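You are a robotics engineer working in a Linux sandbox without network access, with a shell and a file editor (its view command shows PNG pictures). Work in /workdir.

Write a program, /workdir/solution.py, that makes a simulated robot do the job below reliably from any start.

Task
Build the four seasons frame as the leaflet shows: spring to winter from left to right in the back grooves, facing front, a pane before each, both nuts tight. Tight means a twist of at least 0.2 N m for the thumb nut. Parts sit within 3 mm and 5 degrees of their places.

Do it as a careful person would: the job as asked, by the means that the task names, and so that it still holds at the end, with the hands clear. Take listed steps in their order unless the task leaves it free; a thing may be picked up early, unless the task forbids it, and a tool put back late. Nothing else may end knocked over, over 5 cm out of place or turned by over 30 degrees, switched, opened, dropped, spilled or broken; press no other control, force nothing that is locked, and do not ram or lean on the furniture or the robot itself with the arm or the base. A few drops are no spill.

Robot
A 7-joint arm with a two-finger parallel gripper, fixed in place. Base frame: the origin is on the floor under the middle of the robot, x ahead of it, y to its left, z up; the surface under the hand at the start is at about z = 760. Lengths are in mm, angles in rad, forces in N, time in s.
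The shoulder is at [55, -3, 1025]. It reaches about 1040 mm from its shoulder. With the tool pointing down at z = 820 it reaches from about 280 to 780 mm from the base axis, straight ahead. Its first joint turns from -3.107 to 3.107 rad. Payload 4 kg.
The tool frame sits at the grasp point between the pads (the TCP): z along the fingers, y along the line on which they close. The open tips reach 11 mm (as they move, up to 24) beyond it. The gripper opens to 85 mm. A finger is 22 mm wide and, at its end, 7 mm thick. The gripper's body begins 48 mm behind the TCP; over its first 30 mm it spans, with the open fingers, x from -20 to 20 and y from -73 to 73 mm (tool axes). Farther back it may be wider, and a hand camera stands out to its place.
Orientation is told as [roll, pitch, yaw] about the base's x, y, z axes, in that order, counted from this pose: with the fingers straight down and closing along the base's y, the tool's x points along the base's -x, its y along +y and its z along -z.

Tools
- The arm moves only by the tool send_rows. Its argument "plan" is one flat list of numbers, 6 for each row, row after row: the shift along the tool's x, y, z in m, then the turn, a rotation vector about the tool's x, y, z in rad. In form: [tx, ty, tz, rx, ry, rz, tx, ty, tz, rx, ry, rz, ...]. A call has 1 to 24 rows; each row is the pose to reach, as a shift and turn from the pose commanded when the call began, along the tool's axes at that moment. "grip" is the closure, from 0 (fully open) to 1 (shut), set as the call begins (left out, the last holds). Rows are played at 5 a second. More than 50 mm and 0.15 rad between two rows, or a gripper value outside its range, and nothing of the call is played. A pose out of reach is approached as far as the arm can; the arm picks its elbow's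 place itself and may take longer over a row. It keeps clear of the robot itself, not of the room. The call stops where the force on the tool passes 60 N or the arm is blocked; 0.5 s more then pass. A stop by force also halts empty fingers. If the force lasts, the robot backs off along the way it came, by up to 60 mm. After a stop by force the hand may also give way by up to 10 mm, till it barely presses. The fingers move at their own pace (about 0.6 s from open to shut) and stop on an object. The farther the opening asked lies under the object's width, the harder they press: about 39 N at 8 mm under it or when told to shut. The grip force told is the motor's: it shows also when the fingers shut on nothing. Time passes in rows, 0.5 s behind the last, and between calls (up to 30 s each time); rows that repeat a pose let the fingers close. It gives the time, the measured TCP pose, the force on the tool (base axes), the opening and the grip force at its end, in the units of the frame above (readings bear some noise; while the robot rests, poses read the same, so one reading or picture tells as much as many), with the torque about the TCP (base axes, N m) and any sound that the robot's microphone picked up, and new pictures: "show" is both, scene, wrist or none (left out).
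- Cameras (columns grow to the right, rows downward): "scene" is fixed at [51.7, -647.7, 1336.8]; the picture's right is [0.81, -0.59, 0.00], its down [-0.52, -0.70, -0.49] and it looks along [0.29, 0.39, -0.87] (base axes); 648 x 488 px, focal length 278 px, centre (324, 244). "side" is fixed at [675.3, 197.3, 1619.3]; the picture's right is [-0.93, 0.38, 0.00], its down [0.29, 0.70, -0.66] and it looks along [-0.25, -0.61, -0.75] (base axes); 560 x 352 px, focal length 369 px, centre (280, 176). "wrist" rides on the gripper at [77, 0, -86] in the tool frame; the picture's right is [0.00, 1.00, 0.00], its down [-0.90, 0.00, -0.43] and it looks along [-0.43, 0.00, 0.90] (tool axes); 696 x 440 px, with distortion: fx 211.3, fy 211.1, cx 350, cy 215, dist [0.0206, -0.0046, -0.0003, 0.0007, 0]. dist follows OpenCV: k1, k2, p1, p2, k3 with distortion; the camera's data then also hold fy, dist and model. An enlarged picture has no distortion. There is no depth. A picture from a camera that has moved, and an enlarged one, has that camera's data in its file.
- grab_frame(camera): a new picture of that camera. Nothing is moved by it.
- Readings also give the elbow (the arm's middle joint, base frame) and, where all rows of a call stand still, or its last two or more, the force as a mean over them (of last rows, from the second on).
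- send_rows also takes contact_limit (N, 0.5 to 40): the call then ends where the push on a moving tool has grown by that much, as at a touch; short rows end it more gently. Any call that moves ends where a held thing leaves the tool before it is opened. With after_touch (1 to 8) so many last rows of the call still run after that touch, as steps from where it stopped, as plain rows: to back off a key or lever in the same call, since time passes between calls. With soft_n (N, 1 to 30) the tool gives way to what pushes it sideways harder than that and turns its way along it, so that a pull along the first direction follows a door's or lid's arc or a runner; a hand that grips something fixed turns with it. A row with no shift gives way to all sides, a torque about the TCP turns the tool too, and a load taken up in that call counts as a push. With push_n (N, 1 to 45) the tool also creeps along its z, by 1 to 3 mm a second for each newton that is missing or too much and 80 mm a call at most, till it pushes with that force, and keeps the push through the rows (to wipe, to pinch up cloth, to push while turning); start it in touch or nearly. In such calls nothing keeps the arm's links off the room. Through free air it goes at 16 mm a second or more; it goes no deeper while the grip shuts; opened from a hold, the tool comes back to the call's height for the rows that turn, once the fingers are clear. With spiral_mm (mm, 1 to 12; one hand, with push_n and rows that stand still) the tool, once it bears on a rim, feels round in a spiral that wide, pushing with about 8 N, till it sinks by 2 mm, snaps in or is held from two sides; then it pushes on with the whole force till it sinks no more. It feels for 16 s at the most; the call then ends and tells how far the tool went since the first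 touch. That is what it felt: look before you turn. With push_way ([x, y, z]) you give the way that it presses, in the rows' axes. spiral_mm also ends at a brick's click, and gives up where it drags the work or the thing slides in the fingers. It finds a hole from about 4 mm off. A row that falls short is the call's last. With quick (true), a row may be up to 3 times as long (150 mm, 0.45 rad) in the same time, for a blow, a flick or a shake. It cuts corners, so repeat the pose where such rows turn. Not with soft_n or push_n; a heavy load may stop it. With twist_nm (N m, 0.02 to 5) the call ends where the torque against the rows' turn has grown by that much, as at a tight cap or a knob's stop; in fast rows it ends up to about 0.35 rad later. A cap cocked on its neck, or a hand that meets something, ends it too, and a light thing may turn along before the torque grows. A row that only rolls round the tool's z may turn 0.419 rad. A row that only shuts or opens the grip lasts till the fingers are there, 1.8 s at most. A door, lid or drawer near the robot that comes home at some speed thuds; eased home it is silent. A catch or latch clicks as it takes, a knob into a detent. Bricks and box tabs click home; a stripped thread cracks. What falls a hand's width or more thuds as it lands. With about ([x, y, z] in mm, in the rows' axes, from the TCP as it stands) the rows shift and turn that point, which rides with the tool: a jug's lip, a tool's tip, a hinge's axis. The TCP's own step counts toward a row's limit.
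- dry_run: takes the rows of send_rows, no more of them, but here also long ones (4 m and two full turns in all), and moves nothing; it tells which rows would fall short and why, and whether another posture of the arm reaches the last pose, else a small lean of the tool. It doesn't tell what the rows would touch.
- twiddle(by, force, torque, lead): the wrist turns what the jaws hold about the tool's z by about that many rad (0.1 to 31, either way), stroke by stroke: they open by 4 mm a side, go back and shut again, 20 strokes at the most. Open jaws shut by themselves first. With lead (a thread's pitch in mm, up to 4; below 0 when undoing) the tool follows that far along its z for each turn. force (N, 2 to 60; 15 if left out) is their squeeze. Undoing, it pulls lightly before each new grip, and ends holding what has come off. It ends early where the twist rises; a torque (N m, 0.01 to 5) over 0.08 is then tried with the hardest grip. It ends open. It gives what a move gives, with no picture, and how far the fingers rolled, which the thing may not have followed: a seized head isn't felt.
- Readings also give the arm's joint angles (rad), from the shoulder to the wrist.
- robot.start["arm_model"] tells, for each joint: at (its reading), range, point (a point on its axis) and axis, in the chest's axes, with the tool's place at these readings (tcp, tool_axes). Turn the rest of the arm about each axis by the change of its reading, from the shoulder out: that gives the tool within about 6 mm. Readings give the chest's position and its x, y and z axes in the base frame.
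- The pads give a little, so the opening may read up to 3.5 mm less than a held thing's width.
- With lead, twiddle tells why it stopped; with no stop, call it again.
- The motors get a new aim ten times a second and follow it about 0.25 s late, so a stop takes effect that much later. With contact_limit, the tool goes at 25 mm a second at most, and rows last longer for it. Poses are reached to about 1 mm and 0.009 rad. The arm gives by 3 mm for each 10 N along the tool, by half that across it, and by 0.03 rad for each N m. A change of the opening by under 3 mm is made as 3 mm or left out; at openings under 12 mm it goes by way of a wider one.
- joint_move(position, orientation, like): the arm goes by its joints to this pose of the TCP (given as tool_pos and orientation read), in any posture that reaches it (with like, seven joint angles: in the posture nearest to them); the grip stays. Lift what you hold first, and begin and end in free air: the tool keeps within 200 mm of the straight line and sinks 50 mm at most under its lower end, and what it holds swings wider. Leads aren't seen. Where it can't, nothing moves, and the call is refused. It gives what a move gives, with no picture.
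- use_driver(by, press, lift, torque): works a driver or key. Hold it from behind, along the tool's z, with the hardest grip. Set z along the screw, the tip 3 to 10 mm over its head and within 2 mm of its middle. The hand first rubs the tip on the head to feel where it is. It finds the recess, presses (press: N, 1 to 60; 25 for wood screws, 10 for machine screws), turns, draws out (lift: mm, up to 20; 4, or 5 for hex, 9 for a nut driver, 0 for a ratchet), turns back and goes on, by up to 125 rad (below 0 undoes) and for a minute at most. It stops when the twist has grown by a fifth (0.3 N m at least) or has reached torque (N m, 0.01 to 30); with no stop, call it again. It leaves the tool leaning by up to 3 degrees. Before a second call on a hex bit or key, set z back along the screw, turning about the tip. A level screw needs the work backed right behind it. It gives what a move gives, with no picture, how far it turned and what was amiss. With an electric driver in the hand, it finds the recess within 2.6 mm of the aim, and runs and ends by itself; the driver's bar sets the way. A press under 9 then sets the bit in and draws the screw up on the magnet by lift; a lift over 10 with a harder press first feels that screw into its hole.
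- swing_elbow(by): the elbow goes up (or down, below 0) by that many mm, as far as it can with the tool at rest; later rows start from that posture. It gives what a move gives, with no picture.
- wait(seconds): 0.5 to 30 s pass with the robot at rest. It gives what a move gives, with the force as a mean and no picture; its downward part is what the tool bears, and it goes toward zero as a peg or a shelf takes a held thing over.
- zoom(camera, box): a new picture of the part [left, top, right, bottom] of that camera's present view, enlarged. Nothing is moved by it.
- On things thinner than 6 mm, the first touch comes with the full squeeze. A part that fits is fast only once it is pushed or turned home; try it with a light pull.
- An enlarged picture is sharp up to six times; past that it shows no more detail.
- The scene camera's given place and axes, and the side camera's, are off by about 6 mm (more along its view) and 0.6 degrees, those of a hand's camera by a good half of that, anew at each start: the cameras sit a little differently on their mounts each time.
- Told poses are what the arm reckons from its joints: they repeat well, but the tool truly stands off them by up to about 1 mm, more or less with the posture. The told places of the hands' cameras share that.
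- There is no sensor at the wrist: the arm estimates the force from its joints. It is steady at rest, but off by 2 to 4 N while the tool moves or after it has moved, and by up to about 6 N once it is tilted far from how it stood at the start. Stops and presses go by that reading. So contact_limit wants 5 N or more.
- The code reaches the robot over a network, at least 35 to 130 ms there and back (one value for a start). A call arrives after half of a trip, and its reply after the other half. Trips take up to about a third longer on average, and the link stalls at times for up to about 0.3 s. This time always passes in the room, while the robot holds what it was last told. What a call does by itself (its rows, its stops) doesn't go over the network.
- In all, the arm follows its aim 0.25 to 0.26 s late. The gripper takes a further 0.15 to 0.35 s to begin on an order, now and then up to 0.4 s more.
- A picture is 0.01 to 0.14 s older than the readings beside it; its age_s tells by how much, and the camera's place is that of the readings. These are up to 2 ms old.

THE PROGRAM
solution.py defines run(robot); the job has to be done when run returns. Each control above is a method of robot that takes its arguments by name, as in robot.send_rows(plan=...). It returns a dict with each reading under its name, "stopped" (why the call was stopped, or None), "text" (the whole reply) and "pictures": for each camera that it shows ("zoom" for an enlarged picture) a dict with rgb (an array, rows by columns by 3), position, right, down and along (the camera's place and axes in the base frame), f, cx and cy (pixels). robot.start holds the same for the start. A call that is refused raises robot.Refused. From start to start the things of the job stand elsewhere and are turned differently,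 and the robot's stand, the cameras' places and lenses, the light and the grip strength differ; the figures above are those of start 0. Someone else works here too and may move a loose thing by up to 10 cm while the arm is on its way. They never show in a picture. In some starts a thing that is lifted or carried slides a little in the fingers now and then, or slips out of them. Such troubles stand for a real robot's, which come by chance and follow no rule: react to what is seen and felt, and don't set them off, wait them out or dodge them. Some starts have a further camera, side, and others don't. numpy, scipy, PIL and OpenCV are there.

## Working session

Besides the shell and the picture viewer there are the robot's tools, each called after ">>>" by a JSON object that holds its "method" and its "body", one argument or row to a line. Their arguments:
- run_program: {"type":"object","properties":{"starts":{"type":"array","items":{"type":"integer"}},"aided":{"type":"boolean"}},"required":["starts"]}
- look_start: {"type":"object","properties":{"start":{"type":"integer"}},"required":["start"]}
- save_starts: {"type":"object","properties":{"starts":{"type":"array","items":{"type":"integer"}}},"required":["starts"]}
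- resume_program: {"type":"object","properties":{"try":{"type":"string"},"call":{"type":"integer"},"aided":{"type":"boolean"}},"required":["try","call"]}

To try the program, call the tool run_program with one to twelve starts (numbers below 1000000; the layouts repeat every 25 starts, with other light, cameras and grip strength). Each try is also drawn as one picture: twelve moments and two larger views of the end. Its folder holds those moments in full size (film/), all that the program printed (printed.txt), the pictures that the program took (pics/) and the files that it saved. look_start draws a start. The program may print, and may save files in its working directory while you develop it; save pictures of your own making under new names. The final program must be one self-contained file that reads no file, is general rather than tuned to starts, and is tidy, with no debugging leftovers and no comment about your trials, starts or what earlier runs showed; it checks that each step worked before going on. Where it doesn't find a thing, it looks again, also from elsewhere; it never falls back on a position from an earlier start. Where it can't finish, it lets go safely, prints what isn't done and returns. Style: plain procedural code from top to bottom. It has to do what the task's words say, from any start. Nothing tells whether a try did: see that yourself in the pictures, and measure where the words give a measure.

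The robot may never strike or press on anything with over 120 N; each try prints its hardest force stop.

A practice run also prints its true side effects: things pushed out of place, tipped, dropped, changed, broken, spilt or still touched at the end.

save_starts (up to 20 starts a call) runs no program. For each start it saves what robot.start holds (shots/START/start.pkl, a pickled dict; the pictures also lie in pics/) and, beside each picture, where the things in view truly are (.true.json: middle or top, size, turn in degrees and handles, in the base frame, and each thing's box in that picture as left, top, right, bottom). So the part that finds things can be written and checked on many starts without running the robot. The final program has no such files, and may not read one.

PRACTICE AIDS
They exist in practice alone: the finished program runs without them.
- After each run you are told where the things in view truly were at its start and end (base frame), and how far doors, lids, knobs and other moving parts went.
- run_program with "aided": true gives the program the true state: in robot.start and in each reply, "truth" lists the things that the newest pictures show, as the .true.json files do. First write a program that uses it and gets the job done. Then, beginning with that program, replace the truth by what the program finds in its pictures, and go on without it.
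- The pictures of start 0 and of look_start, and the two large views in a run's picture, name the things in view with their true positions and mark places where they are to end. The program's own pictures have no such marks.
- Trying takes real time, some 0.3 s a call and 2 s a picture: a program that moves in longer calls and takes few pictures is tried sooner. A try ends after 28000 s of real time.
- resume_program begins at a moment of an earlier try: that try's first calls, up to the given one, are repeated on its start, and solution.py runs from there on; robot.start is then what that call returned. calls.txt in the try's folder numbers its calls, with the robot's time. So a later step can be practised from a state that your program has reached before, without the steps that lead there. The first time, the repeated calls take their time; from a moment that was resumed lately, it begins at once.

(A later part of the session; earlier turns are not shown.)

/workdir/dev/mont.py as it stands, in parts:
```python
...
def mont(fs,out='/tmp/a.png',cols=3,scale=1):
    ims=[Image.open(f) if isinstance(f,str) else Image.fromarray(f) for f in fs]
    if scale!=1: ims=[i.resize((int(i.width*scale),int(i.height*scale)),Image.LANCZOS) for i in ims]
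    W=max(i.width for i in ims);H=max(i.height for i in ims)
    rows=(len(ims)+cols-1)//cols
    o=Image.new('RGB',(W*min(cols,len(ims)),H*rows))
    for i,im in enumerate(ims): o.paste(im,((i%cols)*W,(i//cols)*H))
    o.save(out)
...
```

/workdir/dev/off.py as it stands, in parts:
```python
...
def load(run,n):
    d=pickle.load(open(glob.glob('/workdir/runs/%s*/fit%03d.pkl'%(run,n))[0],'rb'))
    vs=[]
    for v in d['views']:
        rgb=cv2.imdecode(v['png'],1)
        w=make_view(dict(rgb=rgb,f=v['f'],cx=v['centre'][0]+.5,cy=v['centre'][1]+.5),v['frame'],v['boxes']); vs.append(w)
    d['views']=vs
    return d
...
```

```bash
cd /workdir && cat dev/p4_take.py
```

```text
# ---------------------------------------------------------------- gripping, carrying and setting down

def grasp_costs(job, tools, width, boxes, reach=EASY_REACH):
    """How awkward it is to close or open the fingers on a width at each tool pose; infinite if it can't be done."""
    tools = np.asarray(tools)
    costs = np.full(len(tools), np.inf)
    able = np.flatnonzero(-tools[:, 2, 2] > np.cos(STEEPEST))
    able = able[workable(job, tools[able], reach) & workable(job, raised(tools[able], 20), reach)
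                & workable(job, within_reach(job, raised(tools[able], 130)))] if len(able) else able
    able = able[hand_gaps(tools[able], width, boxes).min(1) > -1.6]
    tools = tools[able]
    backs = [tools @ pose((0, 0, -back)) for back in np.linspace(3, APPROACH, 4)]
    gaps = np.min([hand_gaps(way, width + PLAY, boxes) for way in backs + [raised(backs[-1], 40)]]
                  + [hand_gaps(raised(tools, height), width, boxes) for height in (20, 55)], axis=0)
    behind_work = carried(inv(job["base"]) @ tools, hand_balls(width)[:, :3])[..., 1].max(1) - 170
    cost = (0.2 * np.sum(np.maximum(4 - gaps, 0) ** 2, axis=1) + 0.3 * np.maximum(behind_work, 0)
            + 8 * np.arccos(np.clip(-tools[:, 2, 2], -1, 1)) ** 2)
    costs[able] = np.where(gaps.min(1) > 0.5, cost, np.inf)
    return costs


def grasps_from_above(point, azimuth):
    """Tool poses with the shut fingertips at a point, the most upright first."""
    return [tool_pose(point, azimuth, pitch) @ pose((0, 0, -fingertip(0)))
            for pitch in np.radians(sorted(range(-32, 33, 2), key=abs))]


def usual_grasp(job, part, frame):
    """The tool pose on a standing part from which it can go straight into the frame, or None."""
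    if lean(frame) > 0.15:
        return None
    point, width = USUAL_GRIPS[part["name"]]
    azimuth = heading(frame) + np.pi * (abs(wrap(heading(frame) - bearing(frame))) > 2.5)
    for lift, reach in product((0, 4.5), (EASY_REACH, FULL_REACH)):
        tools = [raised(t, lift + 6 * abs(t[2, 0])) for t in grasps_from_above(apply(frame, point), azimuth)]
        for tool, cost in zip(tools, grasp_costs(job, tools, width, known_boxes(job), reach)):
            if np.isfinite(cost):
                return tool
    return None


def repeat_costs(part, tools):
    """Costs that rise as tool poses come near those with which a part was missed."""
    marks = carried(tools, HAND_MARKS)
    return sum(50 * np.exp(-np.linalg.norm(marks - apply(tool, HAND_MARKS), axis=2).max(1) / 15) for tool in part["tried"])


def close_on(job, part, grasp, width):
    """Brings the open fingers round a part, shuts them and makes sure that they hold it."""
    part["tried"].append(grasp)
    follow(job, [grasp, grasp], 10, contact_limit=12)
    if np.linalg.norm(difference(grasp, job["tool"])[:3]) > 3.5 or abs(set_opening(job, 0) - width) > 2.4:
        trace(job, 'missed', inv(grasp) @ job["tool"])
        raise Setback("the fingers did not get round a %s" % part["name"])
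    part["tried"].clear()


def take(job, part, frame, grasp, width):
    """Grips a part that lies at frame and lifts it a little; one that stands askew is first eased upright."""
    travel(job, within_reach(job, grasp @ pose((0, 0, -APPROACH))), grip=closure(width + PLAY))
    close_on(job, part, grasp, width)
    held = inv(job["tool"]) @ frame
    trace(job, 'gripped', held)
    across = held[:3, np.argmax(np.abs(held[1, :3]))]
    pads = pose((0, 0, fingertip(width) - 10))
    held = pads @ pose(axes=rot(np.cross(across * np.sign(across[1]), (0, 1, 0)))) @ inv(pads) @ held
    held[1, 3] -= apply(held, part["model"]["bulk"].mean(1))[1]
    job.update({"held": held, "hold width": job["width"]})
    if 0.03 < lean(frame) < 0.15 and part["name"] != "rail":
        follow(job, [levelled(frame, frame[2, 3]) @ inv(frame) @ job["aim"]] * 3)
    follow(job, [raised(job["aim"], 20)], 8)


def view_held(job, part):
    return in_hand(job, look(job, corners(part["model"], job["tool"] @ job["held"]), 15))


def measure_held(job, part, rest, slack):
    """Finds how a part sits in the fingers: its height by a touch with the part at rest, its lean from two pictures.

    slack tells how far, in mm, the part may have moved sideways between the fingers.
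    """
    hover = raised(rest, 22) @ inv(job["held"])
    travel(job, hover)
    views = [view_held(job, part)]
    glide(job, [raised(hover, -8)], 10)
    if not touch(job, 26):
        raise Setback("a %s is not in the fingers as it was" % part["name"])
    frame = job["tool"] @ job["held"]
    debug('touch', round(rest[2, 3] - frame[2, 3], 2))
    job["held"] = inv(job["tool"]) @ raised(frame, rest[2, 3] - frame[2, 3])
    glide(job, [raised(rest, 14) @ inv(job["held"])], 10)
    views.append(view_held(job, part))
    across, upward = np.abs(job["held"][1, :3]), np.abs(rest[2, :3])
    spread = np.r_[0.4 * across + 0.15 * upward + slack * np.maximum(1 - across - upward, 0),
                   0.006 + 0.014 * slack * across]
    job["held"] = fit(views, part["model"], job["held"], spread)["frame"]
    debug('truth', truth_in(job, part, job['tool'] @ job["held"]))
    return job["held"]


def sight_under_hand(job, part, name, points):
    """Measures the base or a board anew around some of its points, past the part in the fingers."""
    view = look(job, apply(job[name], points), 5)
    cover = [(frame, limits + (-1.5, 1.5)) for frame, limits in placed_boxes(part["model"], job["tool"] @ job["held"])]
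    if not sight_assembly(job, name, [view], (1, 1, 0.3, 0.001, 0.001, 0.002), cover):
        raise gone(job, name)
    return job[name]


def height_over(job, held, frame):
    return (inv(frame) @ job["tool"] @ held)[2, 3]


def enter_corner_first(job, held, mouth, corner, play, tilt, press):
    """Dips a leading corner into an opening, slides it against the opening's side and sets the part upright.

    Tells whether the part has entered.
    """
    corner, tilt = np.array(corner, float), np.array(tilt)
    side = np.sign(corner)

    def tool_for(outward, depth, share):
        axes = rot(share * tilt)
        spot = corner + side * outward - (0, 0, depth)
        return mouth @ pose(spot - axes @ corner, axes) @ inv(held)

    glide(job, [tool_for(play - 1.8, -9, 1)], 20)
    align(job, tool_for(play - 1.8, -3, 1), apply(held, corner))
    trace(job, 'aligned', inv(mouth) @ job["tool"] @ held @ pose(corner))
    follow(job, [tool_for(play - 1.8, press, 1)], 2)
    trace(job, 'dipped', inv(mouth) @ job["tool"] @ held @ pose(corner))
    follow(job, [tool_for(play + 2.2, press, 1)], 1)
    trace(job, 'slid', inv(mouth) @ job["tool"] @ held @ pose(corner))
    follow(job, [tool_for(play + 1.5, press + 0.5, 0.5), tool_for(play + 0.5, press + 1.5, 0.2),
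                 tool_for(0, press + 3, 0)], 4)
    trace(job, 'upright', inv(mouth) @ job["tool"] @ held @ pose(corner))
    return height_over(job, held, mouth) < -press - 0.5


def free_table(job):
    """The middle of the free strip of table in front of the base."""
    return job["base"] @ pose((0, -100, -BASE_HEIGHT))


def half_inserted(job, part):
    """The pose of a plate that is deep enough in its grooves to be let go."""
    return raised(job["base"] @ part["seat"], POST_TOP - 28)


def resting_places(job, part, frame):
    """Poses in which a part can be let go, each with a cost for the work that then remains.

    A post is stood on its tenon, and the rail is put on its rests. A plate goes into its grooves, or across the tops
    of two posts, where the hand has room to take it by its end. Failing that, a part is laid on the free table.
    Places that would leave it much as it is at frame are left out.
    """
    shape, name, base, strip = part["model"], part["name"], job["base"], free_table(job)
    middle, twins = shape["bulk"].mean(1), shape["twins"]

    def laid(cost, place, *turns):
        axes = np.linalg.multi_dot([np.eye(3)] * 2 + [rot(turn) for turn in turns])
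        rests = [place @ pose(axes=axes) @ pose(-middle) @ twin for twin in twins]
        return [(cost, raised(rest, place[2, 3] - corners(shape, rest)[:, 2].min())) for rest in rests]

    about_y, about_z = np.eye(3)[1:] * np.pi / 2
    if name == "rail":
        rests = laid(0, job["post board"] @ part["place"])
        rests += [rest for place, slant in product((strip, job["post board"] @ part["place"]), (-0.9, 0.9))
                  for rest in laid(80, place, (slant, 0, 0))]
    elif name == "post":
        rests = [(0, strip @ pose((x, 15, 0), rot_z(k * np.pi / 6))) for x in (-80, 0, 80) for k in range(12)]
        rests += laid(80, strip, about_y) + laid(80, strip, about_y, about_z)
    else:
        extras = (0, 30) if name == "picture" else (0, 0, 0, 0)
        x, turn = (BAYS[2], -0.3) if (inv(base) @ job["plate board"])[0, 3] < 0 else (BAYS[1], np.pi + 0.3)
        rests = laid(50, base @ pose((x, 0, POST_TOP), rot_z(turn)), about_y, about_z)[:len(extras)]
        rests += [rest for slant, spin in product((-0.55, 0.55), (0, 1))
                  for rest in laid(120, strip, (0, slant, 0), about_z, spin * about_y)]
        rests = [(cost + extras[1] * (rest[2, 1] > 0), rest) for cost, rest in rests]
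        rests += [(extra, half_inserted(job, part) @ twin) for extra, twin in zip(extras, twins)]

    def alike(rest):
        shift = base[:3, :3].T @ (apply(rest, middle) - apply(frame, middle))
        return np.all(np.abs(shift) < (90, 15, 8)) and (name != "post" or rest[:3, 2] @ frame[:3, 2] > 0.95)

    return [(cost, rest) for cost, rest in rests if cost < 50 or not alike(rest)]


def best_rests(job, part, frame, grips, width):
    """For each grip (a tool pose in the part's frame), the cost of the best resting place, and that place."""
    extras, rests = (np.array(column) for column in zip(*resting_places(job, part, frame)))
    tools = np.concatenate([rest @ grips for rest in rests])
    costs = grasp_costs(job, tools, width, known_boxes(job)).reshape(len(rests), -1) + extras[:, None]
    return costs.min(0), rests[costs.argmin(0)]


def possible_grips(job, part, frame, kind):
    """The grips of one kind (tool poses in the part's frame) that the hand can take with the part at frame, and their costs."""
    axis, width, points, least = kind
    grips, costs = [], []
    for side, angle, point, depth in product((1, -1), np.radians(range(0, 360, 15)), points, (0, 1.2, 5, 11)):
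        across = side * np.eye(3)[axis]
        along = rot(angle * across) @ np.eye(3)[axis - 1]
        grips.append(pose(point + (least + depth - fingertip(width)) * along, np.c_[np.cross(across, along), across, along]))
        costs.append(-0.5 * depth)
    grips = np.array(grips)
    costs = np.where(hand_gaps(grips, width, part["model"]["boxes"]).min(1) > -0.6, costs, np.inf)
    costs += grasp_costs(job, frame @ grips, width, known_boxes(job)) + repeat_costs(part, frame @ grips)
    return grips[np.isfinite(costs)], costs[np.isfinite(costs)]


def plan_regrasp(job, part, frame):
    """The best way to take a part as it lies and to set it down more handily: (grasp, width, rest), or None."""
    best_cost, best = np.inf, None
    for kind in part["model"]["grips"]:
        grips, costs = possible_grips(job, part, frame, kind)
        if len(grips):
            more, rests = best_rests(job, part, frame, grips, kind[1])
            index = np.argmin(costs + more)
            debug('plan', kind[1], len(grips), round(costs[index], 1), round(more[index], 1))
            if costs[index] + more[index] < best_cost:
                best_cost, best = costs[index] + more[index], (frame @ grips[index], kind[1], rests[index])
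    return best


def plan_pinch(job, part, frame):
    """A less firm way to take a part, for moving it to the free table: (grasp, width), or None.

    The fingers may take it by its very end, and they close level even if it lies aslant between them.
    """
    shape = part["model"]
    middle, length = shape["bulk"].mean(1), np.argmax(np.ptp(shape["bulk"], axis=1))
    for axis, width, points, least in shape["grips"]:
        across, rise = frame[:3, axis], frame[2, axis]
        if abs(rise) < 0.42:
            turn = rot(np.cross(across, across * (1, 1, 0)) / np.sqrt(1 - rise ** 2))
            level = pose(apply(frame, middle) - (0, 0, abs(rise) * width / 2), turn @ frame[:3, :3]) @ pose(-middle)
            ends = [np.where(np.arange(3) == length, end, middle) for end in shape["bulk"][length] + (2, -2)]
            for places in (points, ends):
                grips, costs = possible_grips(job, part, level, (axis, width, places, least))
                if len(grips):
                    return level @ grips[np.argmin(costs)], width * (1 - 0.25 * rise ** 2)
    return None


def lower(job, rest, height):
    """Lowers the held part from a height over rest until it bears on something, and takes the weight off again."""
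    glide(job, [raised(rest, height) @ inv(job["held"])], 15)
    if touch(job, height + 6):
        follow(job, [raised(job["aim"], job["tool"][2, 3] - job["aim"][2, 3] + 0.3)] * 2)
    trace(job, 'down', inv(rest) @ job["tool"] @ job["held"])


def draw_back(job):
    """Draws the open hand back along its fingers, and up."""
    back = job["aim"] @ pose((0, 0, -APPROACH))
    follow(job, [back], 15)
    follow(job, [clear_above(job, back)])


def set_down(job, part, rest):
    """Carries the held part to a resting place, lets go of it there and draws the hand back."""
    for twin in part["model"]["twins"]:
        if part["model"] is PLATE and np.allclose(half_inserted(job, part) @ twin, rest):
            insert_plate(job, part, twin, 3.0)
            return
    measure_held(job, part, rest, 2.5)
    lower(job, rest, 4)
    release(job, job["width"] + PLAY)
    part["set down"] = True
    draw_back(job)


def lay_down(job, part):
    """Lays the held part onto the free table just as it hangs."""
    frame = job["tool"] @ job["held"]
    points = np.r_[corners(part["model"], frame), apply(job["tool"], hand_balls(job["width"])[:6, :3])]
    rest = pose(free_table(job)[:3, 3] - (*points[:, :2].mean(0), points[:, 2].min())) @ frame
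    travel(job, within_reach(job, raised(rest, 40) @ inv(job["held"])))
    lower(job, rest, 18)
    release(job, job["width"] + PLAY)
    draw_back(job)


def shove_moves(job, part, frame):
    """The level moves that are open to a part, those that bring it to the freest table first."""
    points, boxes = apply(frame, bulk_points(part["model"])), known_boxes(job)
    moves = []
    for angle, length in product(np.arange(12) * np.pi / 6, (15, 30, 60, 90)):
        way = rot_z(heading(job["base"]) + angle)[:, 0]
        swept = points + np.arange(5, length + 1, 2.5)[:, None, None] * way
        if box_gaps(swept + (0, 0, 1.5), boxes).min() > -0.5:
            ends = swept[-1] * (1, 1, 0) + (0, 0, TABLE_Z)
            room = sum(np.minimum(box_gaps(ends + (0, 0, height), boxes[1:]), enough).min()
                       for height, enough in ((3, 15), (14, 25), (75, 60)))
            astray = max(abs(apply(inv(job["base"]), ends.mean(0))[1] - 10) - 112, 0)
            repeats = sum(max(way @ earlier, 0) ** 4 for earlier in part["shoved"])
            moves.append((room - 0.1 * length - 3 * astray - 10 * repeats, length * way))
    return [move for _, move in sorted(moves, key=lambda m: -m[0])]


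def plan_shove(job, part, frame):
    """Where the shut fingers can go down beside a part, and the level move with which they can then shove it."""
    boxes, own = known_boxes(job), placed_boxes(part["model"], frame)
    points = apply(frame, bulk_points(part["model"]))
    hands, awkward = [], []
    for turn, slant in product(np.radians(range(-150, 151, 15)), ((0, 0), (0, 0.25), (0, -0.25), (0, 0.5), (0.3, 0), (-0.3, 0))):
        hand = tool_pose((0, 0, 0), heading(job["base"]) + np.pi / 2 + turn) @ pose(axes=rot((*slant, 0)))
        tips = apply(hand, [(x, y, fingertip(0)) for x in (-11, 11) for y in (-7, 7)])
        hands.append(pose(-tips[tips[:, 2] < tips[:, 2].min() + 0.1].mean(0)) @ hand)
        awkward.append(0.1 * abs(turn) + 10 * np.linalg.norm(slant))
    for move in shove_moves(job, part, frame):
        way = move / np.linalg.norm(move)
        aside, best_cost, best = (points - points.mean(0)) @ np.cross((0, 0, 1), way), np.inf, None
        for lane, back, sink in product(range(-30, 31, 10), (10, 15, 22), (0, 4, 9)):
            inside = points[np.abs(aside - lane) < 6]
            if len(inside):
                spot = inside[np.argmin(inside @ (way + (0, 0, 0.5)))] - back * way
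                tools = pose((*spot[:2], max(spot[2] - sink, points[:, 2].min()))) @ np.array(hands)
                able = np.flatnonzero(workable(job, tools) & workable(job, pose(move) @ tools))
                for shift, things in [((0, 0, z), own + boxes) for z in (1.6, 12, 40)] + [
                        (share * (move + (back - 7) * way) + (0, 0, 1.6), boxes) for share in (1, 0.2, 0.4, 0.6, 0.8)]:
                    able = able[hand_gaps(pose(shift) @ tools[able], 0, things).min(1) > 1]
                for index in able:
                    cost = awkward[index] + 0.2 * abs(lane) - 0.2 * sink - 0.1 * back
                    if cost < best_cost:
                        best_cost, best = cost, (tools[index], move + (back - 7) * way)
        if best is not None:
            return best
    raise Setback("a %s lies where the hand can't get at it" % part["name"])


def shove(job, part, frame):
    """Shoves a part that can't be gripped as it lies toward a freer place."""
    tool, move = plan_shove(job, part, frame)
    debug('drag', (inv(job['base']) @ tool)[:3, 2:].T.round(1).tolist(), (job['base'][:3, :3].T @ move).round())
    part["shoved"].append(move / np.linalg.norm(move))
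    part["tried"].clear()
    travel(job, raised(tool, 30), grip=1.0)
    follow(job, [raised(tool, 8)], 5, contact_limit=8)
    if touch(job, job["aim"][2, 3] - tool[2, 3] + 3):
        tool = raised(tool, job["tool"][2, 3] - tool[2, 3] + 0.7)
    trace(job, 'pressed', inv(tool) @ job["tool"])
    follow(job, [tool, tool])
    follow(job, [pose(move) @ tool], 4, contact_limit=10)
    trace(job, 'dragged', inv(tool) @ job["tool"])
    follow(job, [pose(-4 * part["shoved"][-1] + (0, 0, 2)) @ job["aim"]])
    part["last seen"] = pose(move) @ frame


def make_handy(job, part, frame):
    """Brings a part that has fallen or is hard to reach a step nearer to its usual grip."""
    if len(part["tried"]) < 4:
        plan = plan_regrasp(job, part, frame)
        if plan is not None:
            grasp, width, rest = plan
            debug('regrasp', width, 'tool z', (inv(job['base']) @ grasp)[:3, 2].round(2), 'rest', (inv(job['base']) @ rest)[:3, 2:].T.round(1).tolist(), (inv(job['base']) @ rest @ inv(frame) @ grasp)[:3, 2].round(2))
            take(job, part, frame, grasp, width)
            set_down(job, part, rest)
            return
        plan = plan_pinch(job, part, frame)
        if plan is not None:
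            debug('pinch', plan[1], (inv(job['base']) @ plan[0])[:3, 2:].T.round(1).tolist())
            take(job, part, frame, *plan)
            lay_down(job, part)
            return
    shove(job, part, frame)


def nut_boxes(spots):
    return [box for spot in spots for box in placed_boxes(NUT, pose(spot + (0, 0, 8)))]


def lay_nut_flat(job, spots):
    """Sets the held nut down, as nearly upright as the hand can turn it, on a part of the post board free of spots."""
    held = job["held"]
    pitch = np.clip(np.arctan2(held[0, 2], -held[2, 2]), *NUT_PITCHES)
    tools, costs = [], []
    for y, turn, share in product((-10, -50, 30), np.radians(range(-150, 151, 30)), (1, 0.7, 0)):
        place = job["post board"] @ pose((0, y, 1.2))
        tool = tool_pose(place[:3, 3], bearing(place) + turn, share * pitch) @ pose(-nut_middle(held))
        tools.append(raised(tool, place[2, 3] - lowest_point(job, tool)))
        crowding = sum(max(60 - np.linalg.norm((place[:3, 3] - spot)[:2]), 0) for spot in spots)
        costs.append(crowding + 100 * (1 - share) * abs(pitch) + 0.1 * abs(turn))
    tool = tools[np.argmin(grasp_costs(job, tools, 2 * NUT_RADIUS, known_boxes(job) + nut_boxes(spots)) + costs)]
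    travel(job, raised(tool, 18))
    follow(job, [tool, tool], 3, contact_limit=8)
    release(job, 40)
    draw_back(job)


def put_away(job, part, plainly):
    """Sets down the held part: in a handy place if there is one, else as it hangs onto the free table."""
    if part["name"] == "nut":
        lay_nut_flat(job, [])
        return
    frame = job["tool"] @ job["held"]
    costs, rests = best_rests(job, part, frame, inv(job["held"])[None], job["hold width"])
    if np.isfinite(costs[0]) and not plainly:
        set_down(job, part, rests[0])
    else:
        lay_down(job, part)


def let_go(job):
    """After a setback: sets down what the fingers still hold and brings the hand clear."""
    for attempt in range(4):
        try:
            job["aim"] = job["tool"]
            if job["held"] is not None:
                put_away(job, job["part"], attempt > 0)
            else:
                set_opening(job, job["width"] + PLAY)
                draw_back(job)
            return
        except (Setback, job["robot"].Refused) as trouble:
            print("Setback while letting go:", trouble)
```

```bash
cd /workdir && cat dev/off.py; cat dev/hook.py | head -80; ls runs/027_start235 | head -20; ls runs/027_start235/pics | wc -l
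```

```text
import sys,pickle,glob,time
sys.path.insert(0,'/workdir/dev')
src=''.join(open('/workdir/dev/'+f).read() for f in ('p0_head.py','p1_vision.py','p1b_search.py','p2_motion.py','p3_find.py','p4_take.py','p5_job.py','dbg.py'))
exec(src)
from mont import mont
np.set_printoptions(suppress=True,linewidth=200)
def debug(*a): print('  #',*a)
def load(run,n):
    d=pickle.load(open(glob.glob('/workdir/runs/%s*/fit%03d.pkl'%(run,n))[0],'rb'))
    vs=[]
    for v in d['views']:
        rgb=cv2.imdecode(v['png'],1)
        w=make_view(dict(rgb=rgb,f=v['f'],cx=v['centre'][0]+.5,cy=v['centre'][1]+.5),v['frame'],v['boxes']); vs.append(w)
    d['views']=vs
    return d
def load_pic(path):
    import json
    j=json.load(open(path[:-4]+'.json')); j['rgb']=cv2.imread(path)[...,::-1].copy()
    return make_view(j,picture_frame(j))
def job_at(run,call):
    job=pickle.load(open(glob.glob('/workdir/runs/%s/state_%d.pkl'%(run,call))[0],'rb'))
    for p in job['parts']:
        p['model']={'post':POST,'picture':PLATE,'pane':PLATE,'rail':RAIL,'nut':NUT}[p['name']]
    return job
def trace(*a): pass


# ---- development hooks
import pickle, sys, time, builtins
_log = open('log.txt', 'w', buffering=1)
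def print(*a):
    if str(a[0]).startswith(('Setback', '!')): a = a + ('[%d]' % _C[0].n,)
    builtins.print(*a, file=_log)
    if str(a[0]).startswith(('SETBACK', 'Stopped', 'In doubt', 'The')): builtins.print(*a)
def truth_nut(job, stud):
    T = job['robot'].grab_frame(camera='wrist').get('truth') or []
    return [(t['centre'], t['yaw']) for t in T if t['name'] == 'thumb nut' and np.linalg.norm(np.array(t['centre']) - stud[:3, 3]) < 20]
np.set_printoptions(suppress=True, linewidth=200)
_C = []; _fit = fit; _n = [0]; _LOG = []
def fit(views, part, guess, spread, others=()):
    r = _fit(views, part, guess, spread, others)
    _n[0] += 1
    who = sys._getframe(1).f_code.co_name
    if who in ('match_nut', '<genexpr>', 'match'):
        _n[0] -= 1
        return r
    return report(who, views, part, guess, spread, others, r)
_match_nut = match_nut
def match_nut(job, views, centre):
    slack = 3
    t = time.process_time()
    r = _match_nut(job, views, centre)
    _n[0] += 1
    report('match_nut %.1fs %s' % (time.process_time() - t, r is not None), views, NUT, pose(centre), slack, (), _fit(views, NUT, pose(centre) if r is None else r, [.01]*3+[0]*3))
    return r
def report(who, views, part, guess, spread, others, r):
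    print('  fit%03d %s q=%.2f n=%d' % (_n[0], who, r['quality'], r['count']), r['frame'][:3, 3].round(1), 'yaw %.1f lean %.1f' % (np.degrees(heading(r['frame'])), np.degrees(lean(r['frame']))), 'd', (difference(guess, r['frame'])*[1,1,1,57.3,57.3,57.3]).round(1))
    for i, v in enumerate(views):
        cv2.imwrite('fit%03d_%d.jpg' % (_n[0], i), draw(v, part, r, i)[..., ::-1], [cv2.IMWRITE_JPEG_QUALITY, 85])
    pickle.dump(dict(views=[dict({k: x for k, x in v.items() if k not in ('features', 'rgb')}, png=cv2.imencode('.png', v['rgb'])[1]) for v in views], part=part, guess=guess, spread=spread, others=others, frame=r['frame']), open('fit%03d.pkl' % _n[0], 'wb'))
    return r
_note = note
def note(job, reply):
    job['reply'] = reply
    for line in reply['text'].split('\n'):
        if not line.startswith(('time', 'tool_pos', 'orient', 'ft_f', 'mean f', 'wrist_t', 'width', 'grasp_f', 'joint', 'elbow', 'chest')):
            print('  [%.0f s, call %d] %s' % (reply['time'], getattr(job['robot'], 'n', 0), line[:140]))
    return _note(job, reply)
def trace(job, tag, frame=None):
    print('  %s t=%.0f' % (tag, job['reply']['time']), '' if frame is None else (difference(np.eye(4), frame)*[1,1,1,57.3,57.3,57.3]).round(1), 'F', job['reply']['ft_force'], 'w', job['width'])
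class Counted:
    def __init__(self, robot, n=0):
        _C[:] = [self]; self._r = robot; self.n = n; self.start = robot.start; self.Refused = robot.Refused; self.last = robot.start
    def __getattr__(self, name):
        f = getattr(self._r, name)
        def g(**k):
            self.last = f(**k)
            self.n += 1
            return self.last
        return g
def checkpoint(job):
    n = job['robot'].n
    lens = dict(job['lens'], rgb=job['lens']['rgb'].shape)
    pickle.dump(dict({k: v for k, v in job.items() if k not in ('robot', 'reply')}, lens=lens, n=n, fits=_n[0]), open('state_%d.pkl' % n, 'wb'))
    print('== checkpoint call', n, 't', job['reply']['time'], ''.join(p['state'][0] for p in job['parts']))
def truth_in(job, part, frame):
    T = job['robot'].last.get('truth')
    if not T: return None
    T = T['things'] if isinstance(T, dict) else T
    c = apply(frame, part['model']['boxes'][-1][1].mean(1)); T = [t for t in T if 'board' not in t['name']] or T
    if part['name'] == 'post': c = apply(frame, (0, 0, 51))
    if part['name'] == 'nut': c = nut_middle(frame)
    t = min(T, key=lambda t: np.linalg.norm(np.array(t['centre']) - c))
    return t['name'], (frame[:3, :3].T @ (np.array(t['centre']) - c)).round(1), t['yaw'], t['tilt']
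_run = run
def run(robot):
    if 'RESUME' in globals():
        import base64
        job = pickle.loads(base64.b64decode(RESUME))
        job['robot'] = Counted(robot, job['n']); _n[0] = job['fits']
        job['lens']['rgb'] = np.zeros(job['lens']['rgb'], np.uint8)
        job['reply'] = robot.start
        return guarded(globals().get('experiment', build), job, job['robot'])
    c = Counted(robot)
    return guarded(_run, c, c)
calls.txt
film
film.png
fit001.pkl
fit001_0.jpg
fit002.pkl
fit002_0.jpg
fit003.pkl
fit003_0.jpg
fit004.pkl
fit004_0.jpg
fit005.pkl
fit005_0.jpg
fit006.pkl
fit006_0.jpg
fit007.pkl
fit007_0.jpg
fit008.pkl
fit008_0.jpg
fit009.pkl
408
```

```bash
cd /workdir && cat dev/p1b_search.py; cat dev/drops.py; cat dev/t10.py
```

```text
# ---------------------------------------------------------------- searching pictures for a part in any pose

def line_maps(view, lines, width):
    """For each of twelve directions, a map of how near each pixel is to a line that runs that way."""
    canvas = np.full((12, *view["rgb"].shape[:2]), 255, np.uint8)
    for start, end in lines:
        turn = np.arctan2(*(end - start)[::-1]) * 12 / np.pi
        for index in range(int(np.ceil(turn - 0.8)), int(np.floor(turn + 0.8)) + 1):
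            cv2.line(canvas[index % 12], *(tuple(np.rint(p).astype(int).tolist()) for p in (start, end)), 0)
    maps = np.exp(-0.5 * (np.array([cv2.distanceTransform(c, cv2.DIST_L2, 3) for c in canvas]).clip(0, 50) / width) ** 2)
    maps[:, [0, -1]] = maps[:, :, [0, -1]] = 0
    return maps


def on_lines(maps, lines):
    """The share of each line, given by its end pixels, that the maps show."""
    along = lines[..., 1, :] - lines[..., 0, :]
    index = np.rint(np.arctan2(along[..., 1], along[..., 0]) * 12 / np.pi).astype(int) % 12
    pixels = lines[..., :1, :] + np.linspace(0.06, 0.94, 8)[:, None] * along[..., None, :]
    pixels = np.clip(np.rint(pixels).astype(int), 0, np.array(maps.shape[:0:-1]) - 1)
    return maps[index[..., None], pixels[..., 1], pixels[..., 0]].mean(-1)


def strange_lines(view, boxes):
    """The straight edges in a view that none of the known boxes accounts for."""
    lines = []
    for channel, gain in zip(view["features"].transpose(2, 0, 1), (110, 250, 250)):
        grey = np.clip(128 + gain * (channel - np.median(channel)), 0, 255).astype(np.uint8)
        found = cv2.createLineSegmentDetector().detect(grey)[0]
        lines += [] if found is None else list(found.reshape(-1, 2, 2))
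    lines = np.array([line for line in lines if np.linalg.norm(line[1] - line[0]) > 10]).reshape(-1, 2, 2)
    edges = np.concatenate([apply(frame, box_edges(*limits.ravel())) for frame, limits in boxes])
    steps = np.linspace(edges[:, 0], edges[:, 1], 7, axis=1)
    pieces = np.stack([steps[:, :-1], steps[:, 1:]], axis=2).reshape(-1, 2, 3)
    known = project(view, pieces[in_sight(view, pieces.mean(1), boxes, -100)])
    return lines[on_lines(line_maps(view, known, 2.0), lines) < 0.7]


def sight_rays(view, pixels):
    return np.concatenate([(pixels - view["centre"]) / view["f"], np.ones_like(pixels[..., :1])], -1) @ view["frame"][:3, :3].T


def lines_in_space(views, lines, maps):
    """The clearest straight edges above the table that several views agree on."""
    found = []
    for first, second in permutations(range(len(views)), 2):
        eye, other_eye = views[first]["frame"][:3, 3], views[second]["frame"][:3, 3]
        rays = sight_rays(views[first], lines[first])
        normals = np.cross(*sight_rays(views[second], lines[second]).transpose(1, 0, 2))
        depth = (normals @ (other_eye - eye)) / (rays @ normals.T + 1e-12)
        ends = (eye + depth[..., None] * rays[:, :, None]).transpose(0, 2, 1, 3).reshape(-1, 2, 3)
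        length = np.linalg.norm(ends[:, 1] - ends[:, 0], axis=1)
        found.append(ends[(np.abs(ends[..., 2] - TABLE_Z - 105).max(1) < 113) & (length > 22) & (length < RAIL_LENGTH)])
    ends = np.concatenate(found)
    shown = np.mean([on_lines(m, project(v, ends)) for v, m in zip(views, maps)], axis=0)
    ends = ends[np.argsort(-shown ** 3 * np.minimum(np.linalg.norm(ends[:, 1] - ends[:, 0], axis=1), 80))[:1500]]
    chosen = []
    for line in ends:
        if len(chosen) < 50 and not any(min(np.abs(line - c).max(), np.abs(line[::-1] - c).max()) < 5 for c in chosen):
            chosen.append(line)
    return chosen


def boxes_along(line, half):
    """Poses of a box with these half sizes that have one of its long edges on the line."""
    length = np.linalg.norm(line[1] - line[0])
    way = (line[1] - line[0]) / length
    first = Rotation.align_vectors([way], [(0, 0, 1)])[0].as_matrix()
    turns = first @ rot(np.outer(np.radians(np.arange(0, 360, 5)), (0, 0, 1)))
    frames = []
    for axis in np.flatnonzero((half > 20) & (2 * half > length - 6)):
        order = np.roll([0, 1, 2], 2 - axis)
        spare = max(half[axis] - length / 2, 0) + 2
        for slide, side in product(np.linspace(-spare, spare, 2 + int(spare / 2)), (-1, 1)):
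            batch = np.tile(np.eye(4), (len(turns), 1, 1))
            batch[:, :3, order] = turns
            batch[:, :3, 3] = line.mean(0) + turns @ (half[order[0]], side * half[order[1]], slide)
            frames.append(batch)
    return np.concatenate(frames) if frames else np.zeros((0, 4, 4))


def search_views(views, part, boxes):
    """Likely poses of a part that may lie or lean anywhere among the known boxes, the likeliest first."""
    lines = [strange_lines(view, boxes) for view in views]
    maps = [line_maps(view, found, 1.8) for view, found in zip(views, lines)]
    limits = part["bulk"]
    half = np.ptp(limits, axis=1) / 2
    edges = np.array(box_edges(*np.outer(half, (-1, 1)).ravel()))
    weights = np.linalg.norm(edges[:, 1] - edges[:, 0], axis=1).clip(0, 80)
    edges, weights = edges[weights > 9], weights[weights > 9]
    grid = bulk_points(part) - limits.mean(1)
    guesses = []
    for line in lines_in_space(views, lines, maps):
        frames = boxes_along(line, half)
        ends = carried(frames, edges.reshape(-1, 3)).reshape(len(frames), len(edges), 2, 3)
        score = sum(on_lines(m, project(v, ends)) @ weights for v, m in zip(views, maps)) / weights.sum() / len(views)
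        best = np.argsort(-score)[:12]
        gaps = box_gaps(carried(frames[best], grid), boxes).min(1)
        guesses += list(zip(score[best] - 0.03 * np.maximum(np.abs(gaps) - 3, 0), frames[best]))
    chosen = []
    for score, frame in sorted(guesses, key=lambda g: -g[0]):
        points = apply(frame, edges[:, 0])
        if len(chosen) < 8 and score > 0.3 and all(cdist(points, other).min(1).max() > 7 for _, other in chosen):
            chosen.append((frame @ pose(-limits.mean(1)), points))
            debug(round(score, 2), frame[:3, 3].round())
    return [frame for frame, _ in chosen]


# practice only: opens the fingers once on the way with some parts, to exercise the recovery
_travel = travel; _D = {}
def travel(job, goal, **options):
    if job['held'] is not None:
        if not _D:
            rng = _D['rng'] = np.random.default_rng(int(abs(job['correction'][0, 3]) * 1e6) % 100000)
            _D['which'] = [k for k, p in enumerate([.3] * 3 + [.6] * 8 + [.7, .6, .6]) if rng.random() < p]
        index = [p is job['part'] for p in job['parts']].index(True)
        if index in _D['which'] and not job['part'].get('dropped'):
            job['part']['dropped'] = True
            a, b = clear_above(job, job['aim']), clear_above(job, goal)
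            share = float(np.clip(_D['rng'].uniform(-0.1, 1.2), 0, 1))
            glide(job, [a, shifted(a, difference(a, b) * share)])
            print('! drop', index, job['part']['name'], '%.1f' % share)
            set_opening(job, job['width'] + 14); set_opening(job, 0)
    return _travel(job, goal, **options)
_fit_part = fit_part
def fit_part(job, part):
    part['n'] = part.get('n', 0) + 1
    if part['n'] > 14 or job['reply']['time'] > 2000: raise SystemExit('gave up on a ' + part['name'])
    return _fit_part(job, part)
def build(job):
    try:
        for part in job["parts"]:
            if part["state"] != "built":
                install(job, part)
    except SystemExit as e:
        raise Setback(str(e))
# ranking of guesses on the recorded wide views
exec(open('/workdir/dev/dd.py').read())
import re
def debug(*a): pass
def cases(pat):
    for d in sorted(glob.glob('/workdir/runs/'+pat)):
        L=open(d+'/log.txt').read().split('\n'); state=None; first=True
        for i,l in enumerate(L):
            m=re.match(r'== checkpoint call (\d+)',l)
            if m: state=m[1]; first='slipped' in L[i-1] or 'slipped' in L[i-2]
            if first and re.match(r'  # 0\.\d+ \[',l) and 'sight_assembly' in L[i-1]:
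                first=False
                n=int(re.search(r'fit(\d+)',L[i-1])[1]); end=None
                for j in range(i,len(L)):
                    if L[j].startswith('=='): break
                    if L[j].startswith('  # found'): end=int(re.findall(r'fit(\d+)','\n'.join(L[i:j]))[-1]); break
                yield d,state,n,end
for d,state,n,end in cases(sys.argv[1]):
    job=pickle.load(open(d+'/state_%s.pkl'%state,'rb')); part=job['part']
    for p,k in zip(job['parts'],kit_parts()): p.update(model=k['model'])
    run=d.split('/')[-1]; views=load(run,n)['views']; shape=part['model']; boxes=known_boxes(job); t=time.time()
    G=search_views(views,shape,boxes); S=empty_slots(job,part)
    F=[(k<len(G),k,fit(views,shape,g,(1,1,1,.015,.015,.015),boxes)) for k,g in enumerate(G+S) if is_vacant(job,part,g)]
    F.sort(key=lambda x:-evidence(x[2]))
    mid=shape['bulk'].mean(1); true=apply(load(run,end)['frame'],mid) if end else np.zeros(3)
    print(d[-3:],n,part['name'],' '.join('%s%d:%.2f/%d/%dmm'%('g' if a else 's',k,f['quality'],f['count'],np.linalg.norm(apply(f['frame'],mid)-true)) for a,k,f in F[:4]),'%.0fs'%(time.time()-t),flush=True)
```

```bash
cd /workdir && cat > /tmp/v.py <<'E'
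exec(open('/workdir/dev/off.py').read())
run,n=sys.argv[1],int(sys.argv[2])
d=load(run,n)
fs=[]
for i,v in enumerate(d['views']):
    cv2.imwrite('/tmp/v%d.png'%i,v['rgb'][...,::-1]); fs.append('/tmp/v%d.png'%i)
mont(fs,'/tmp/a.png',int(sys.argv[3]) if len(sys.argv)>3 else 2,float(sys.argv[4]) if len(sys.argv)>4 else 1)
E
cp /tmp/v.py dev/v.py; python3 dev/v.py 027_start235 113; tail -5 runs/027_start235/printed.txt
```

```text
The frame is built and both nuts are tight.
```

View /tmp/a.png

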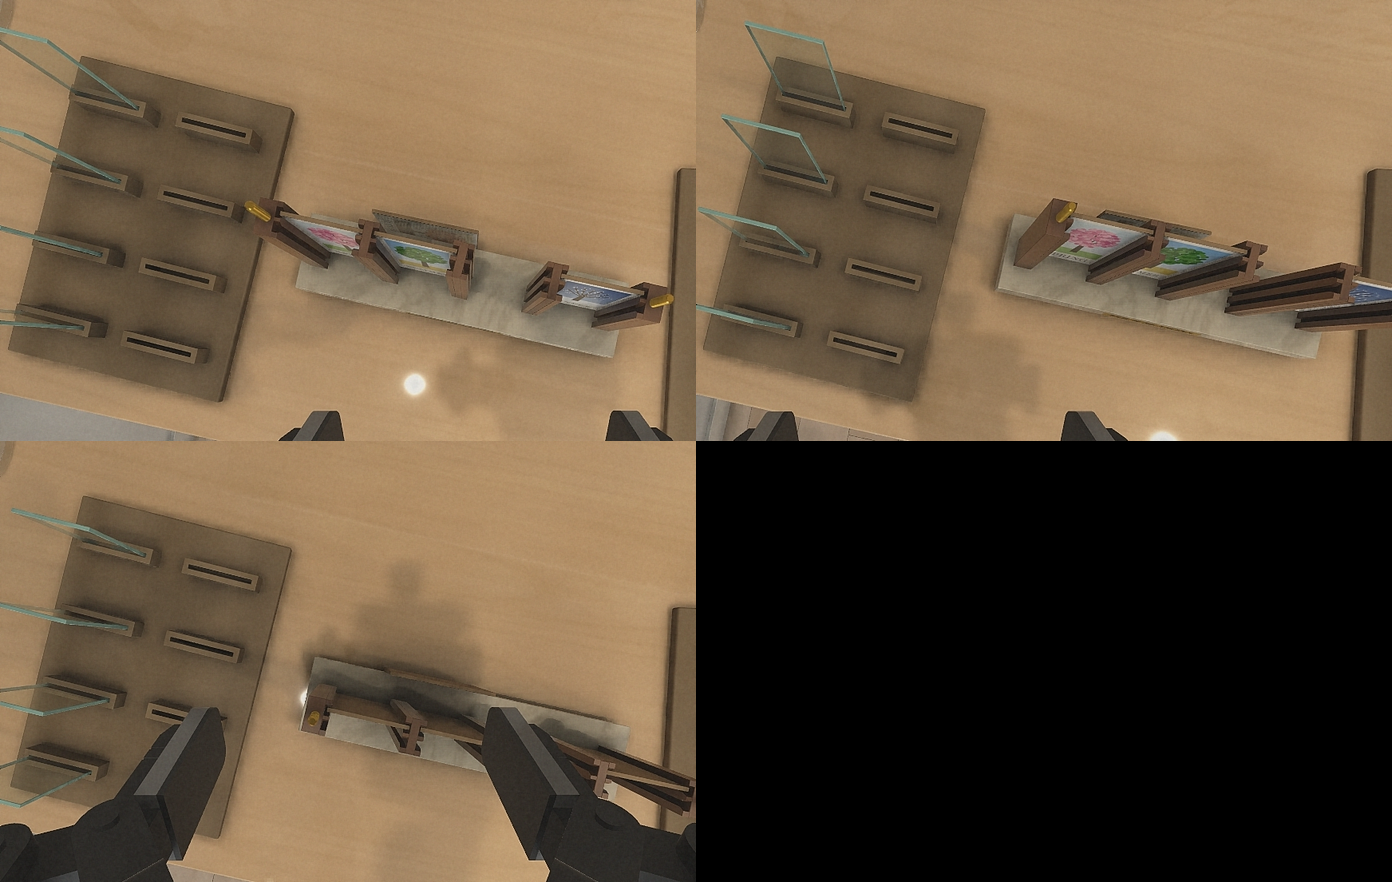

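```bash
cd /workdir && cat dev/p0_head.py dev/p2_motion.py
```

```text
"""Builds the four seasons frame: posts, pictures, panes, top rail and thumb nuts.

Lengths are in mm and angles in rad. Poses are 4 x 4 matrices in the robot's base frame.
"""
from itertools import permutations, product

import cv2
import numpy as np
from numpy.linalg import inv
from scipy.ndimage import gaussian_filter1d, grey_dilation
from scipy.optimize import least_squares, linear_sum_assignment
from scipy.spatial.distance import cdist
from scipy.spatial.transform import Rotation

# The kit's measures. Heights on the frame count from the top face of its base.
TABLE_Z = 760.0
BASE_HEIGHT = 20.0
BASE_HALF_WIDTH = 33.9
PITCH = 63.4
MORTISES = (-PITCH, 0.0, PITCH)
BAYS = (-1.5 * PITCH, -0.5 * PITCH, 0.5 * PITCH, 1.5 * PITCH)
GROOVE_Y = 4.8
POST_TOP = 88.0
POST_LENGTH = 102.0
TENON = 14.0
STUD_X = 128.7
STUD_TOP = 108.0
PLATE_WIDTH, PLATE_HEIGHT = 56.0, 86.0
RAIL_LENGTH, RAIL_WIDTH, RAIL_HEIGHT = 280.0, 28.0, 10.0
NUT_RADIUS, NUT_HEIGHT, WHEEL_HEIGHT = 12.75, 13.0, 9.0
NUT_TOP = POST_TOP + RAIL_HEIGHT + NUT_HEIGHT
THREAD_PITCH = 1.0
NUT_GRIP = 8.5
RUN_DOWN_TORQUE, FINAL_TORQUE = 0.3, 0.45
# Where the fingertips usually grip each part, and its width there.
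USUAL_GRIPS = {"post": ((0, 0, POST_LENGTH - 32), 14), "picture": ((0, 0, PLATE_HEIGHT - 33), 3),
               "pane": ((0, 0, PLATE_HEIGHT - 30), 3), "rail": ((38, 0, -3), RAIL_WIDTH)}
BOARD_HEIGHT = 8.0
HOLDER_HEIGHT = 16.0
CARRY_Z = TABLE_Z + 150
# The colour of each picture's tree, as a share of its white border's.
SEASONS = {"spring": (0.86, 0.56, 0.70), "summer": (0.40, 0.58, 0.34),
           "autumn": (0.75, 0.42, 0.22), "winter": (0.47, 0.51, 0.63)}

# The robot.
TOOL_DOWN = np.diag([-1.0, 1.0, -1.0])
UPPER_ARM, FOREARM, WRIST_TO_TCP = 420.8, 314.4, 310.0
NEAR_REACH, EASY_REACH, FULL_REACH = 290.0, 716.0, 724.0
WRIST_LIMITS, STRAIGHT_WRIST_LIMITS = (2.2, 1.9, 2.95), (1.1, 0.4, 1.6)
PLAY, APPROACH, STEEPEST = 12.0, 45.0, 1.1
NUT_PITCHES = (-0.7, 1.08)
HAND_MARKS = np.array([(0.0, 0, 20), (0, 0, -30)])


class Setback(Exception):
    """A step did not work out as planned."""




# ---------------------------------------------------------------- moving and looking
# "job" is one dict that holds the robot, its latest readings and all that has been found.

def note(job, reply):
    """Keeps the readings of a reply, and makes sure that what the fingers held is still in them."""
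    axes = Rotation.from_euler("xyz", reply["orientation"]).as_matrix() @ TOOL_DOWN
    job.update(tool=pose(reply["tool_pos"], axes), width=reply["width"], joints=reply["joint angles"])
    if job["held"] is not None and (job["width"] < job["hold width"] - 2.2 or "left the tool" in str(reply["stopped"])):
        job["part"]["last seen"] = job["tool"] @ job["held"]
        job["held"] = None
        raise Setback("a %s slipped out of the fingers" % job["part"]["name"])
    return reply


def closure(width):
    """The grip value that opens the fingers to this width."""
    return float(np.clip(1 - width / 85.0, 0, 1))


def tool_pose(position, azimuth, pitch=0.0):
    """Fingers down, camera on the side of the azimuth; pitch swings the fingers to that side."""
    return pose(position, rot_z(azimuth + np.pi) @ TOOL_DOWN @ rot([0, pitch, 0]))


def raised(frame, height):
    return pose((0, 0, height)) @ frame


def wrap(angle):
    return (angle + np.pi) % (2 * np.pi) - np.pi


def bearing(frame):
    return np.arctan2(frame[1, 3], frame[0, 3])


def arm_span(job, tools):
    """The line from the shoulder to the wrist, for one tool pose or for many."""
    tools = np.asarray(tools)
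    return tools[..., :3, 3] - WRIST_TO_TCP * tools[..., :3, 2] - job["shoulder"]


def postures(job, tools):
    """For each tool pose, the joint angles that reach it with the elbow straight up."""
    arm = arm_span(job, tools)
    span, azimuth = np.linalg.norm(arm, axis=1), np.arctan2(arm[:, 1], arm[:, 0])
    elbow = np.arccos(np.clip((span ** 2 - UPPER_ARM ** 2 - FOREARM ** 2) / (2 * UPPER_ARM * FOREARM), -1, 1))
    shoulder = np.arccos(arm[:, 2] / span) - np.arctan2(FOREARM * np.sin(elbow), UPPER_ARM + FOREARM * np.cos(elbow))
    forearm = Rotation.from_euler("ZY", np.c_[azimuth, shoulder + elbow]).as_matrix()
    wrist = forearm.transpose(0, 2, 1) @ np.asarray(tools)[:, :3, :3]
    return np.c_[azimuth, shoulder, 0 * span, elbow, -np.arctan2(wrist[:, 1, 2], wrist[:, 0, 2]),
                 np.arccos(np.clip(wrist[:, 2, 2], -1, 1)), np.arctan2(wrist[:, 2, 1], wrist[:, 2, 0])]


def posture_pose(job, angles):
    """The tool pose that such joint angles give."""
    upper_arm = pose(job["shoulder"], rot_z(angles[0]) @ rot((0, angles[1], 0))) @ pose((0, 0, UPPER_ARM))
    forearm = upper_arm @ pose(axes=rot((0, angles[3], 0))) @ pose((0, 0, FOREARM))
    wrist = rot_z(-angles[4]) @ rot((0, angles[5], 0)) @ rot_z(np.pi - angles[6])
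    return forearm @ pose(axes=wrist) @ pose((0, 0, WRIST_TO_TCP))


def workable(job, tools, reach=EASY_REACH):
    """Which tool poses the arm can take with ease."""
    span, wrist = np.linalg.norm(arm_span(job, tools), axis=1), np.abs(postures(job, tools)[:, 4:])
    limits = np.where(wrist[:, 1:2] < STRAIGHT_WRIST_LIMITS[1], STRAIGHT_WRIST_LIMITS, WRIST_LIMITS)
    return (span > NEAR_REACH) & (span < reach) & np.all(wrist < limits, axis=1)


def within_reach(job, tools):
    """One tool pose or many, shifted toward or away from the robot as far as is needed to reach them."""
    arm = arm_span(job, tools)
    level = np.linalg.norm(arm[..., :2], axis=-1, keepdims=True)
    near, far = (np.sqrt(np.maximum(reach ** 2 - arm[..., 2:] ** 2, 0)) for reach in (NEAR_REACH + 1, EASY_REACH - 1))
    moved = np.array(tools, float)
    moved[..., :2, 3] += arm[..., :2] * (np.clip(level, near, far) / level - 1)
    return moved


def follow(job, poses, stride=40.0, **options):
    """Moves the tool along straight lines through the poses. Tells whether it got through."""
    path, start = [], job["aim"]
    for end in poses:
        step = difference(start, end)
        count = max(1, int(np.ceil(max(np.linalg.norm(step[:3]) / stride, np.linalg.norm(step[3:]) / 0.13))))
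        path += [shifted(start, step * (k + 1) / count) for k in range(count)]
        start = end
    for first in range(0, len(path), 24):
        rows = [difference(job["aim"], p) * (1e-3, 1e-3, 1e-3, 1, 1, 1) for p in path[first:first + 24]]
        reply = note(job, job["robot"].send_rows(plan=np.ravel(rows).tolist(), **options))
        job["aim"] = path[first:first + 24][-1]
        if reply["stopped"]:
            job["aim"] = job["tool"]
            return False
    return True


def glide(job, poses, stride=40.0, **options):
    """A move through free air, which ends at rest."""
    for way in (list(poses) + [poses[-1]], [poses[-1]] * 4):
        if not follow(job, way, stride, **options):
            raise Setback("the arm was stopped on its way")
        miss = difference(job["aim"], job["tool"])
        job["aim"] = shifted(job["aim"], 0.3 * miss)
        if np.linalg.norm(miss[:3]) < 6:
            return
        debug('short', miss.round(2), job['joints'])
    raise Setback("the arm did not reach its pose")


def lowest_point(job, tool):
    """The height of the lowest point of the hand and what it holds, at this tool pose."""
    balls = hand_balls(job["width"])
    lowest = np.min(apply(tool, balls[:, :3])[:, 2] - balls[:, 3])
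    if job["held"] is not None:
        lowest = min(lowest, corners(job["part"]["model"], tool @ job["held"])[:, 2].min())
    return lowest


def clear_above(job, tool):
    """The pose, raised until the hand and what it holds are above all things of the kit."""
    return within_reach(job, raised(tool, max(0, CARRY_Z - lowest_point(job, tool))))


def untwist(job):
    """Brings an arm whose joints have wandered back to its usual posture, high above the table."""
    tool = within_reach(job, raised(clear_above(job, job["aim"]), 60))
    glide(job, [clear_above(job, job["aim"]), tool])
    angles = Rotation.from_matrix(tool[:3, :3] @ TOOL_DOWN).as_euler("xyz")
    try:
        note(job, job["robot"].joint_move(position=tool[:3, 3].tolist(), orientation=angles.tolist(),
                                          like=postures(job, [tool])[0].tolist()))
    except job["robot"].Refused as refusal:
        print("The arm keeps its posture:", refusal)


def travel(job, goal, **options):
    """Up to a safe height, across on the way that the arm's joints take, and down to the goal."""
    if abs(job["joints"][2]) > 0.9:
        debug('untwist', job["joints"], job['reply']['time'])
        untwist(job)
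    start, end = clear_above(job, job["aim"]), clear_above(job, goal)
    first, last = postures(job, [start, end])
    first[6] = job["joints"][6] + wrap(first[6] - job["joints"][6])
    between = np.linspace(first, last, 2 + int(np.abs(last - first).max() / 0.5))[1:-1]
    glide(job, [start] + [clear_above(job, posture_pose(job, angles)) for angles in between] + [end, goal], **options)


def align(job, goal, point):
    """Brings a point that rides with the tool over the place that it has at the goal pose."""
    glide(job, [goal], 15)
    for _ in range(2):
        miss = apply(job["tool"], point) - apply(goal, point)
        if np.linalg.norm(miss[:2]) < 0.6:
            break
        job["aim"] = pose(miss) @ goal
        follow(job, [goal, goal])


def set_opening(job, width):
    """Opens or shuts the fingers where they are, and tells the opening that results."""
    note(job, job["robot"].send_rows(plan=[0.0] * 6, grip=closure(width)))
    return job["width"]


def release(job, width):
    """Lets go of what the fingers hold."""
    job["part"]["last seen"] = job["tool"] @ job["held"]
    job["held"] = None
    set_opening(job, width)


def touch(job, depth):
    """Lowers the tool until what it holds bears on something. Tells whether it did within depth."""
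    floor = job["aim"][2, 3] - depth
    while not follow(job, [raised(job["aim"], floor - job["aim"][2, 3])], 1.5, contact_limit=6):
        start = job["tool"][2, 3]
        follow(job, [raised(job["aim"], -2)] * 2)
        if job["tool"][2, 3] > start - 1.1:
            return True
    return False


def picture_frame(picture):
    axes = np.array([picture["right"], picture["down"], picture["along"]], float).T
    return pose(picture["position"], Rotation.from_matrix(axes).as_matrix())


def look(job, points=None, margin=12):
    """A view from the hand's camera, enlarged as far as it still shows these points."""
    lens = job["lens"]
    size = np.array(lens["rgb"].shape[1::-1], float)
    centre, half = size / 2, size / 2
    if points is not None:
        eye = {"frame": job["tool"] @ job["mount"] @ job["correction"], "f": lens["f"],
               "centre": np.array([lens["cx"], lens["cy"]])}
        pixels = np.clip(project(eye, points), 0, size)
        low, high = pixels.min(0) - margin, pixels.max(0) + margin
        half = size / 2 * np.clip(np.max((high - low) / size), 1 / 6, 1)
        centre = np.clip((low + high) / 2, half, size - half)
    box = np.r_[centre - half, centre + half].tolist()
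    picture = job["robot"].zoom(camera="wrist", box=box)["pictures"]["zoom"]
    return make_view(picture, picture_frame(picture) @ job["correction"], hand_boxes(job["tool"], job["width"]))


def in_hand(job, view):
    """The view with all its poses counted from the tool."""
    back = inv(job["tool"])
    return dict(view, frame=back @ view["frame"], boxes=[(back @ f, limits) for f, limits in view["boxes"]])


def corners(part, frame):
    return apply(frame, part["edges"].reshape(-1, 3))


def camera_pose(job, eye, azimuth, pitch=0.0):
    """The tool pose that puts the hand's camera at eye, or nearer to the robot if that is too far."""
    tool = tool_pose(eye, azimuth, pitch)
    tool[:3, 3] -= tool[:3, :3] @ job["mount"][:3, 3]
    return within_reach(job, tool)


def look_around(job, points, offsets, height, pitch):
    """Views of some points from above, from eyes that are offset from their middle (outward, leftward)."""
    middle = np.mean(points, axis=0)
    azimuth = np.arctan2(middle[1], middle[0])
    views = []
    for outward, leftward in offsets:
        eye = np.r_[middle[:2], TABLE_Z] + rot_z(azimuth) @ (outward, leftward, height)
        travel(job, camera_pose(job, eye, azimuth, pitch), grip=0.0)
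        views.append(look(job, points))
    return views
```

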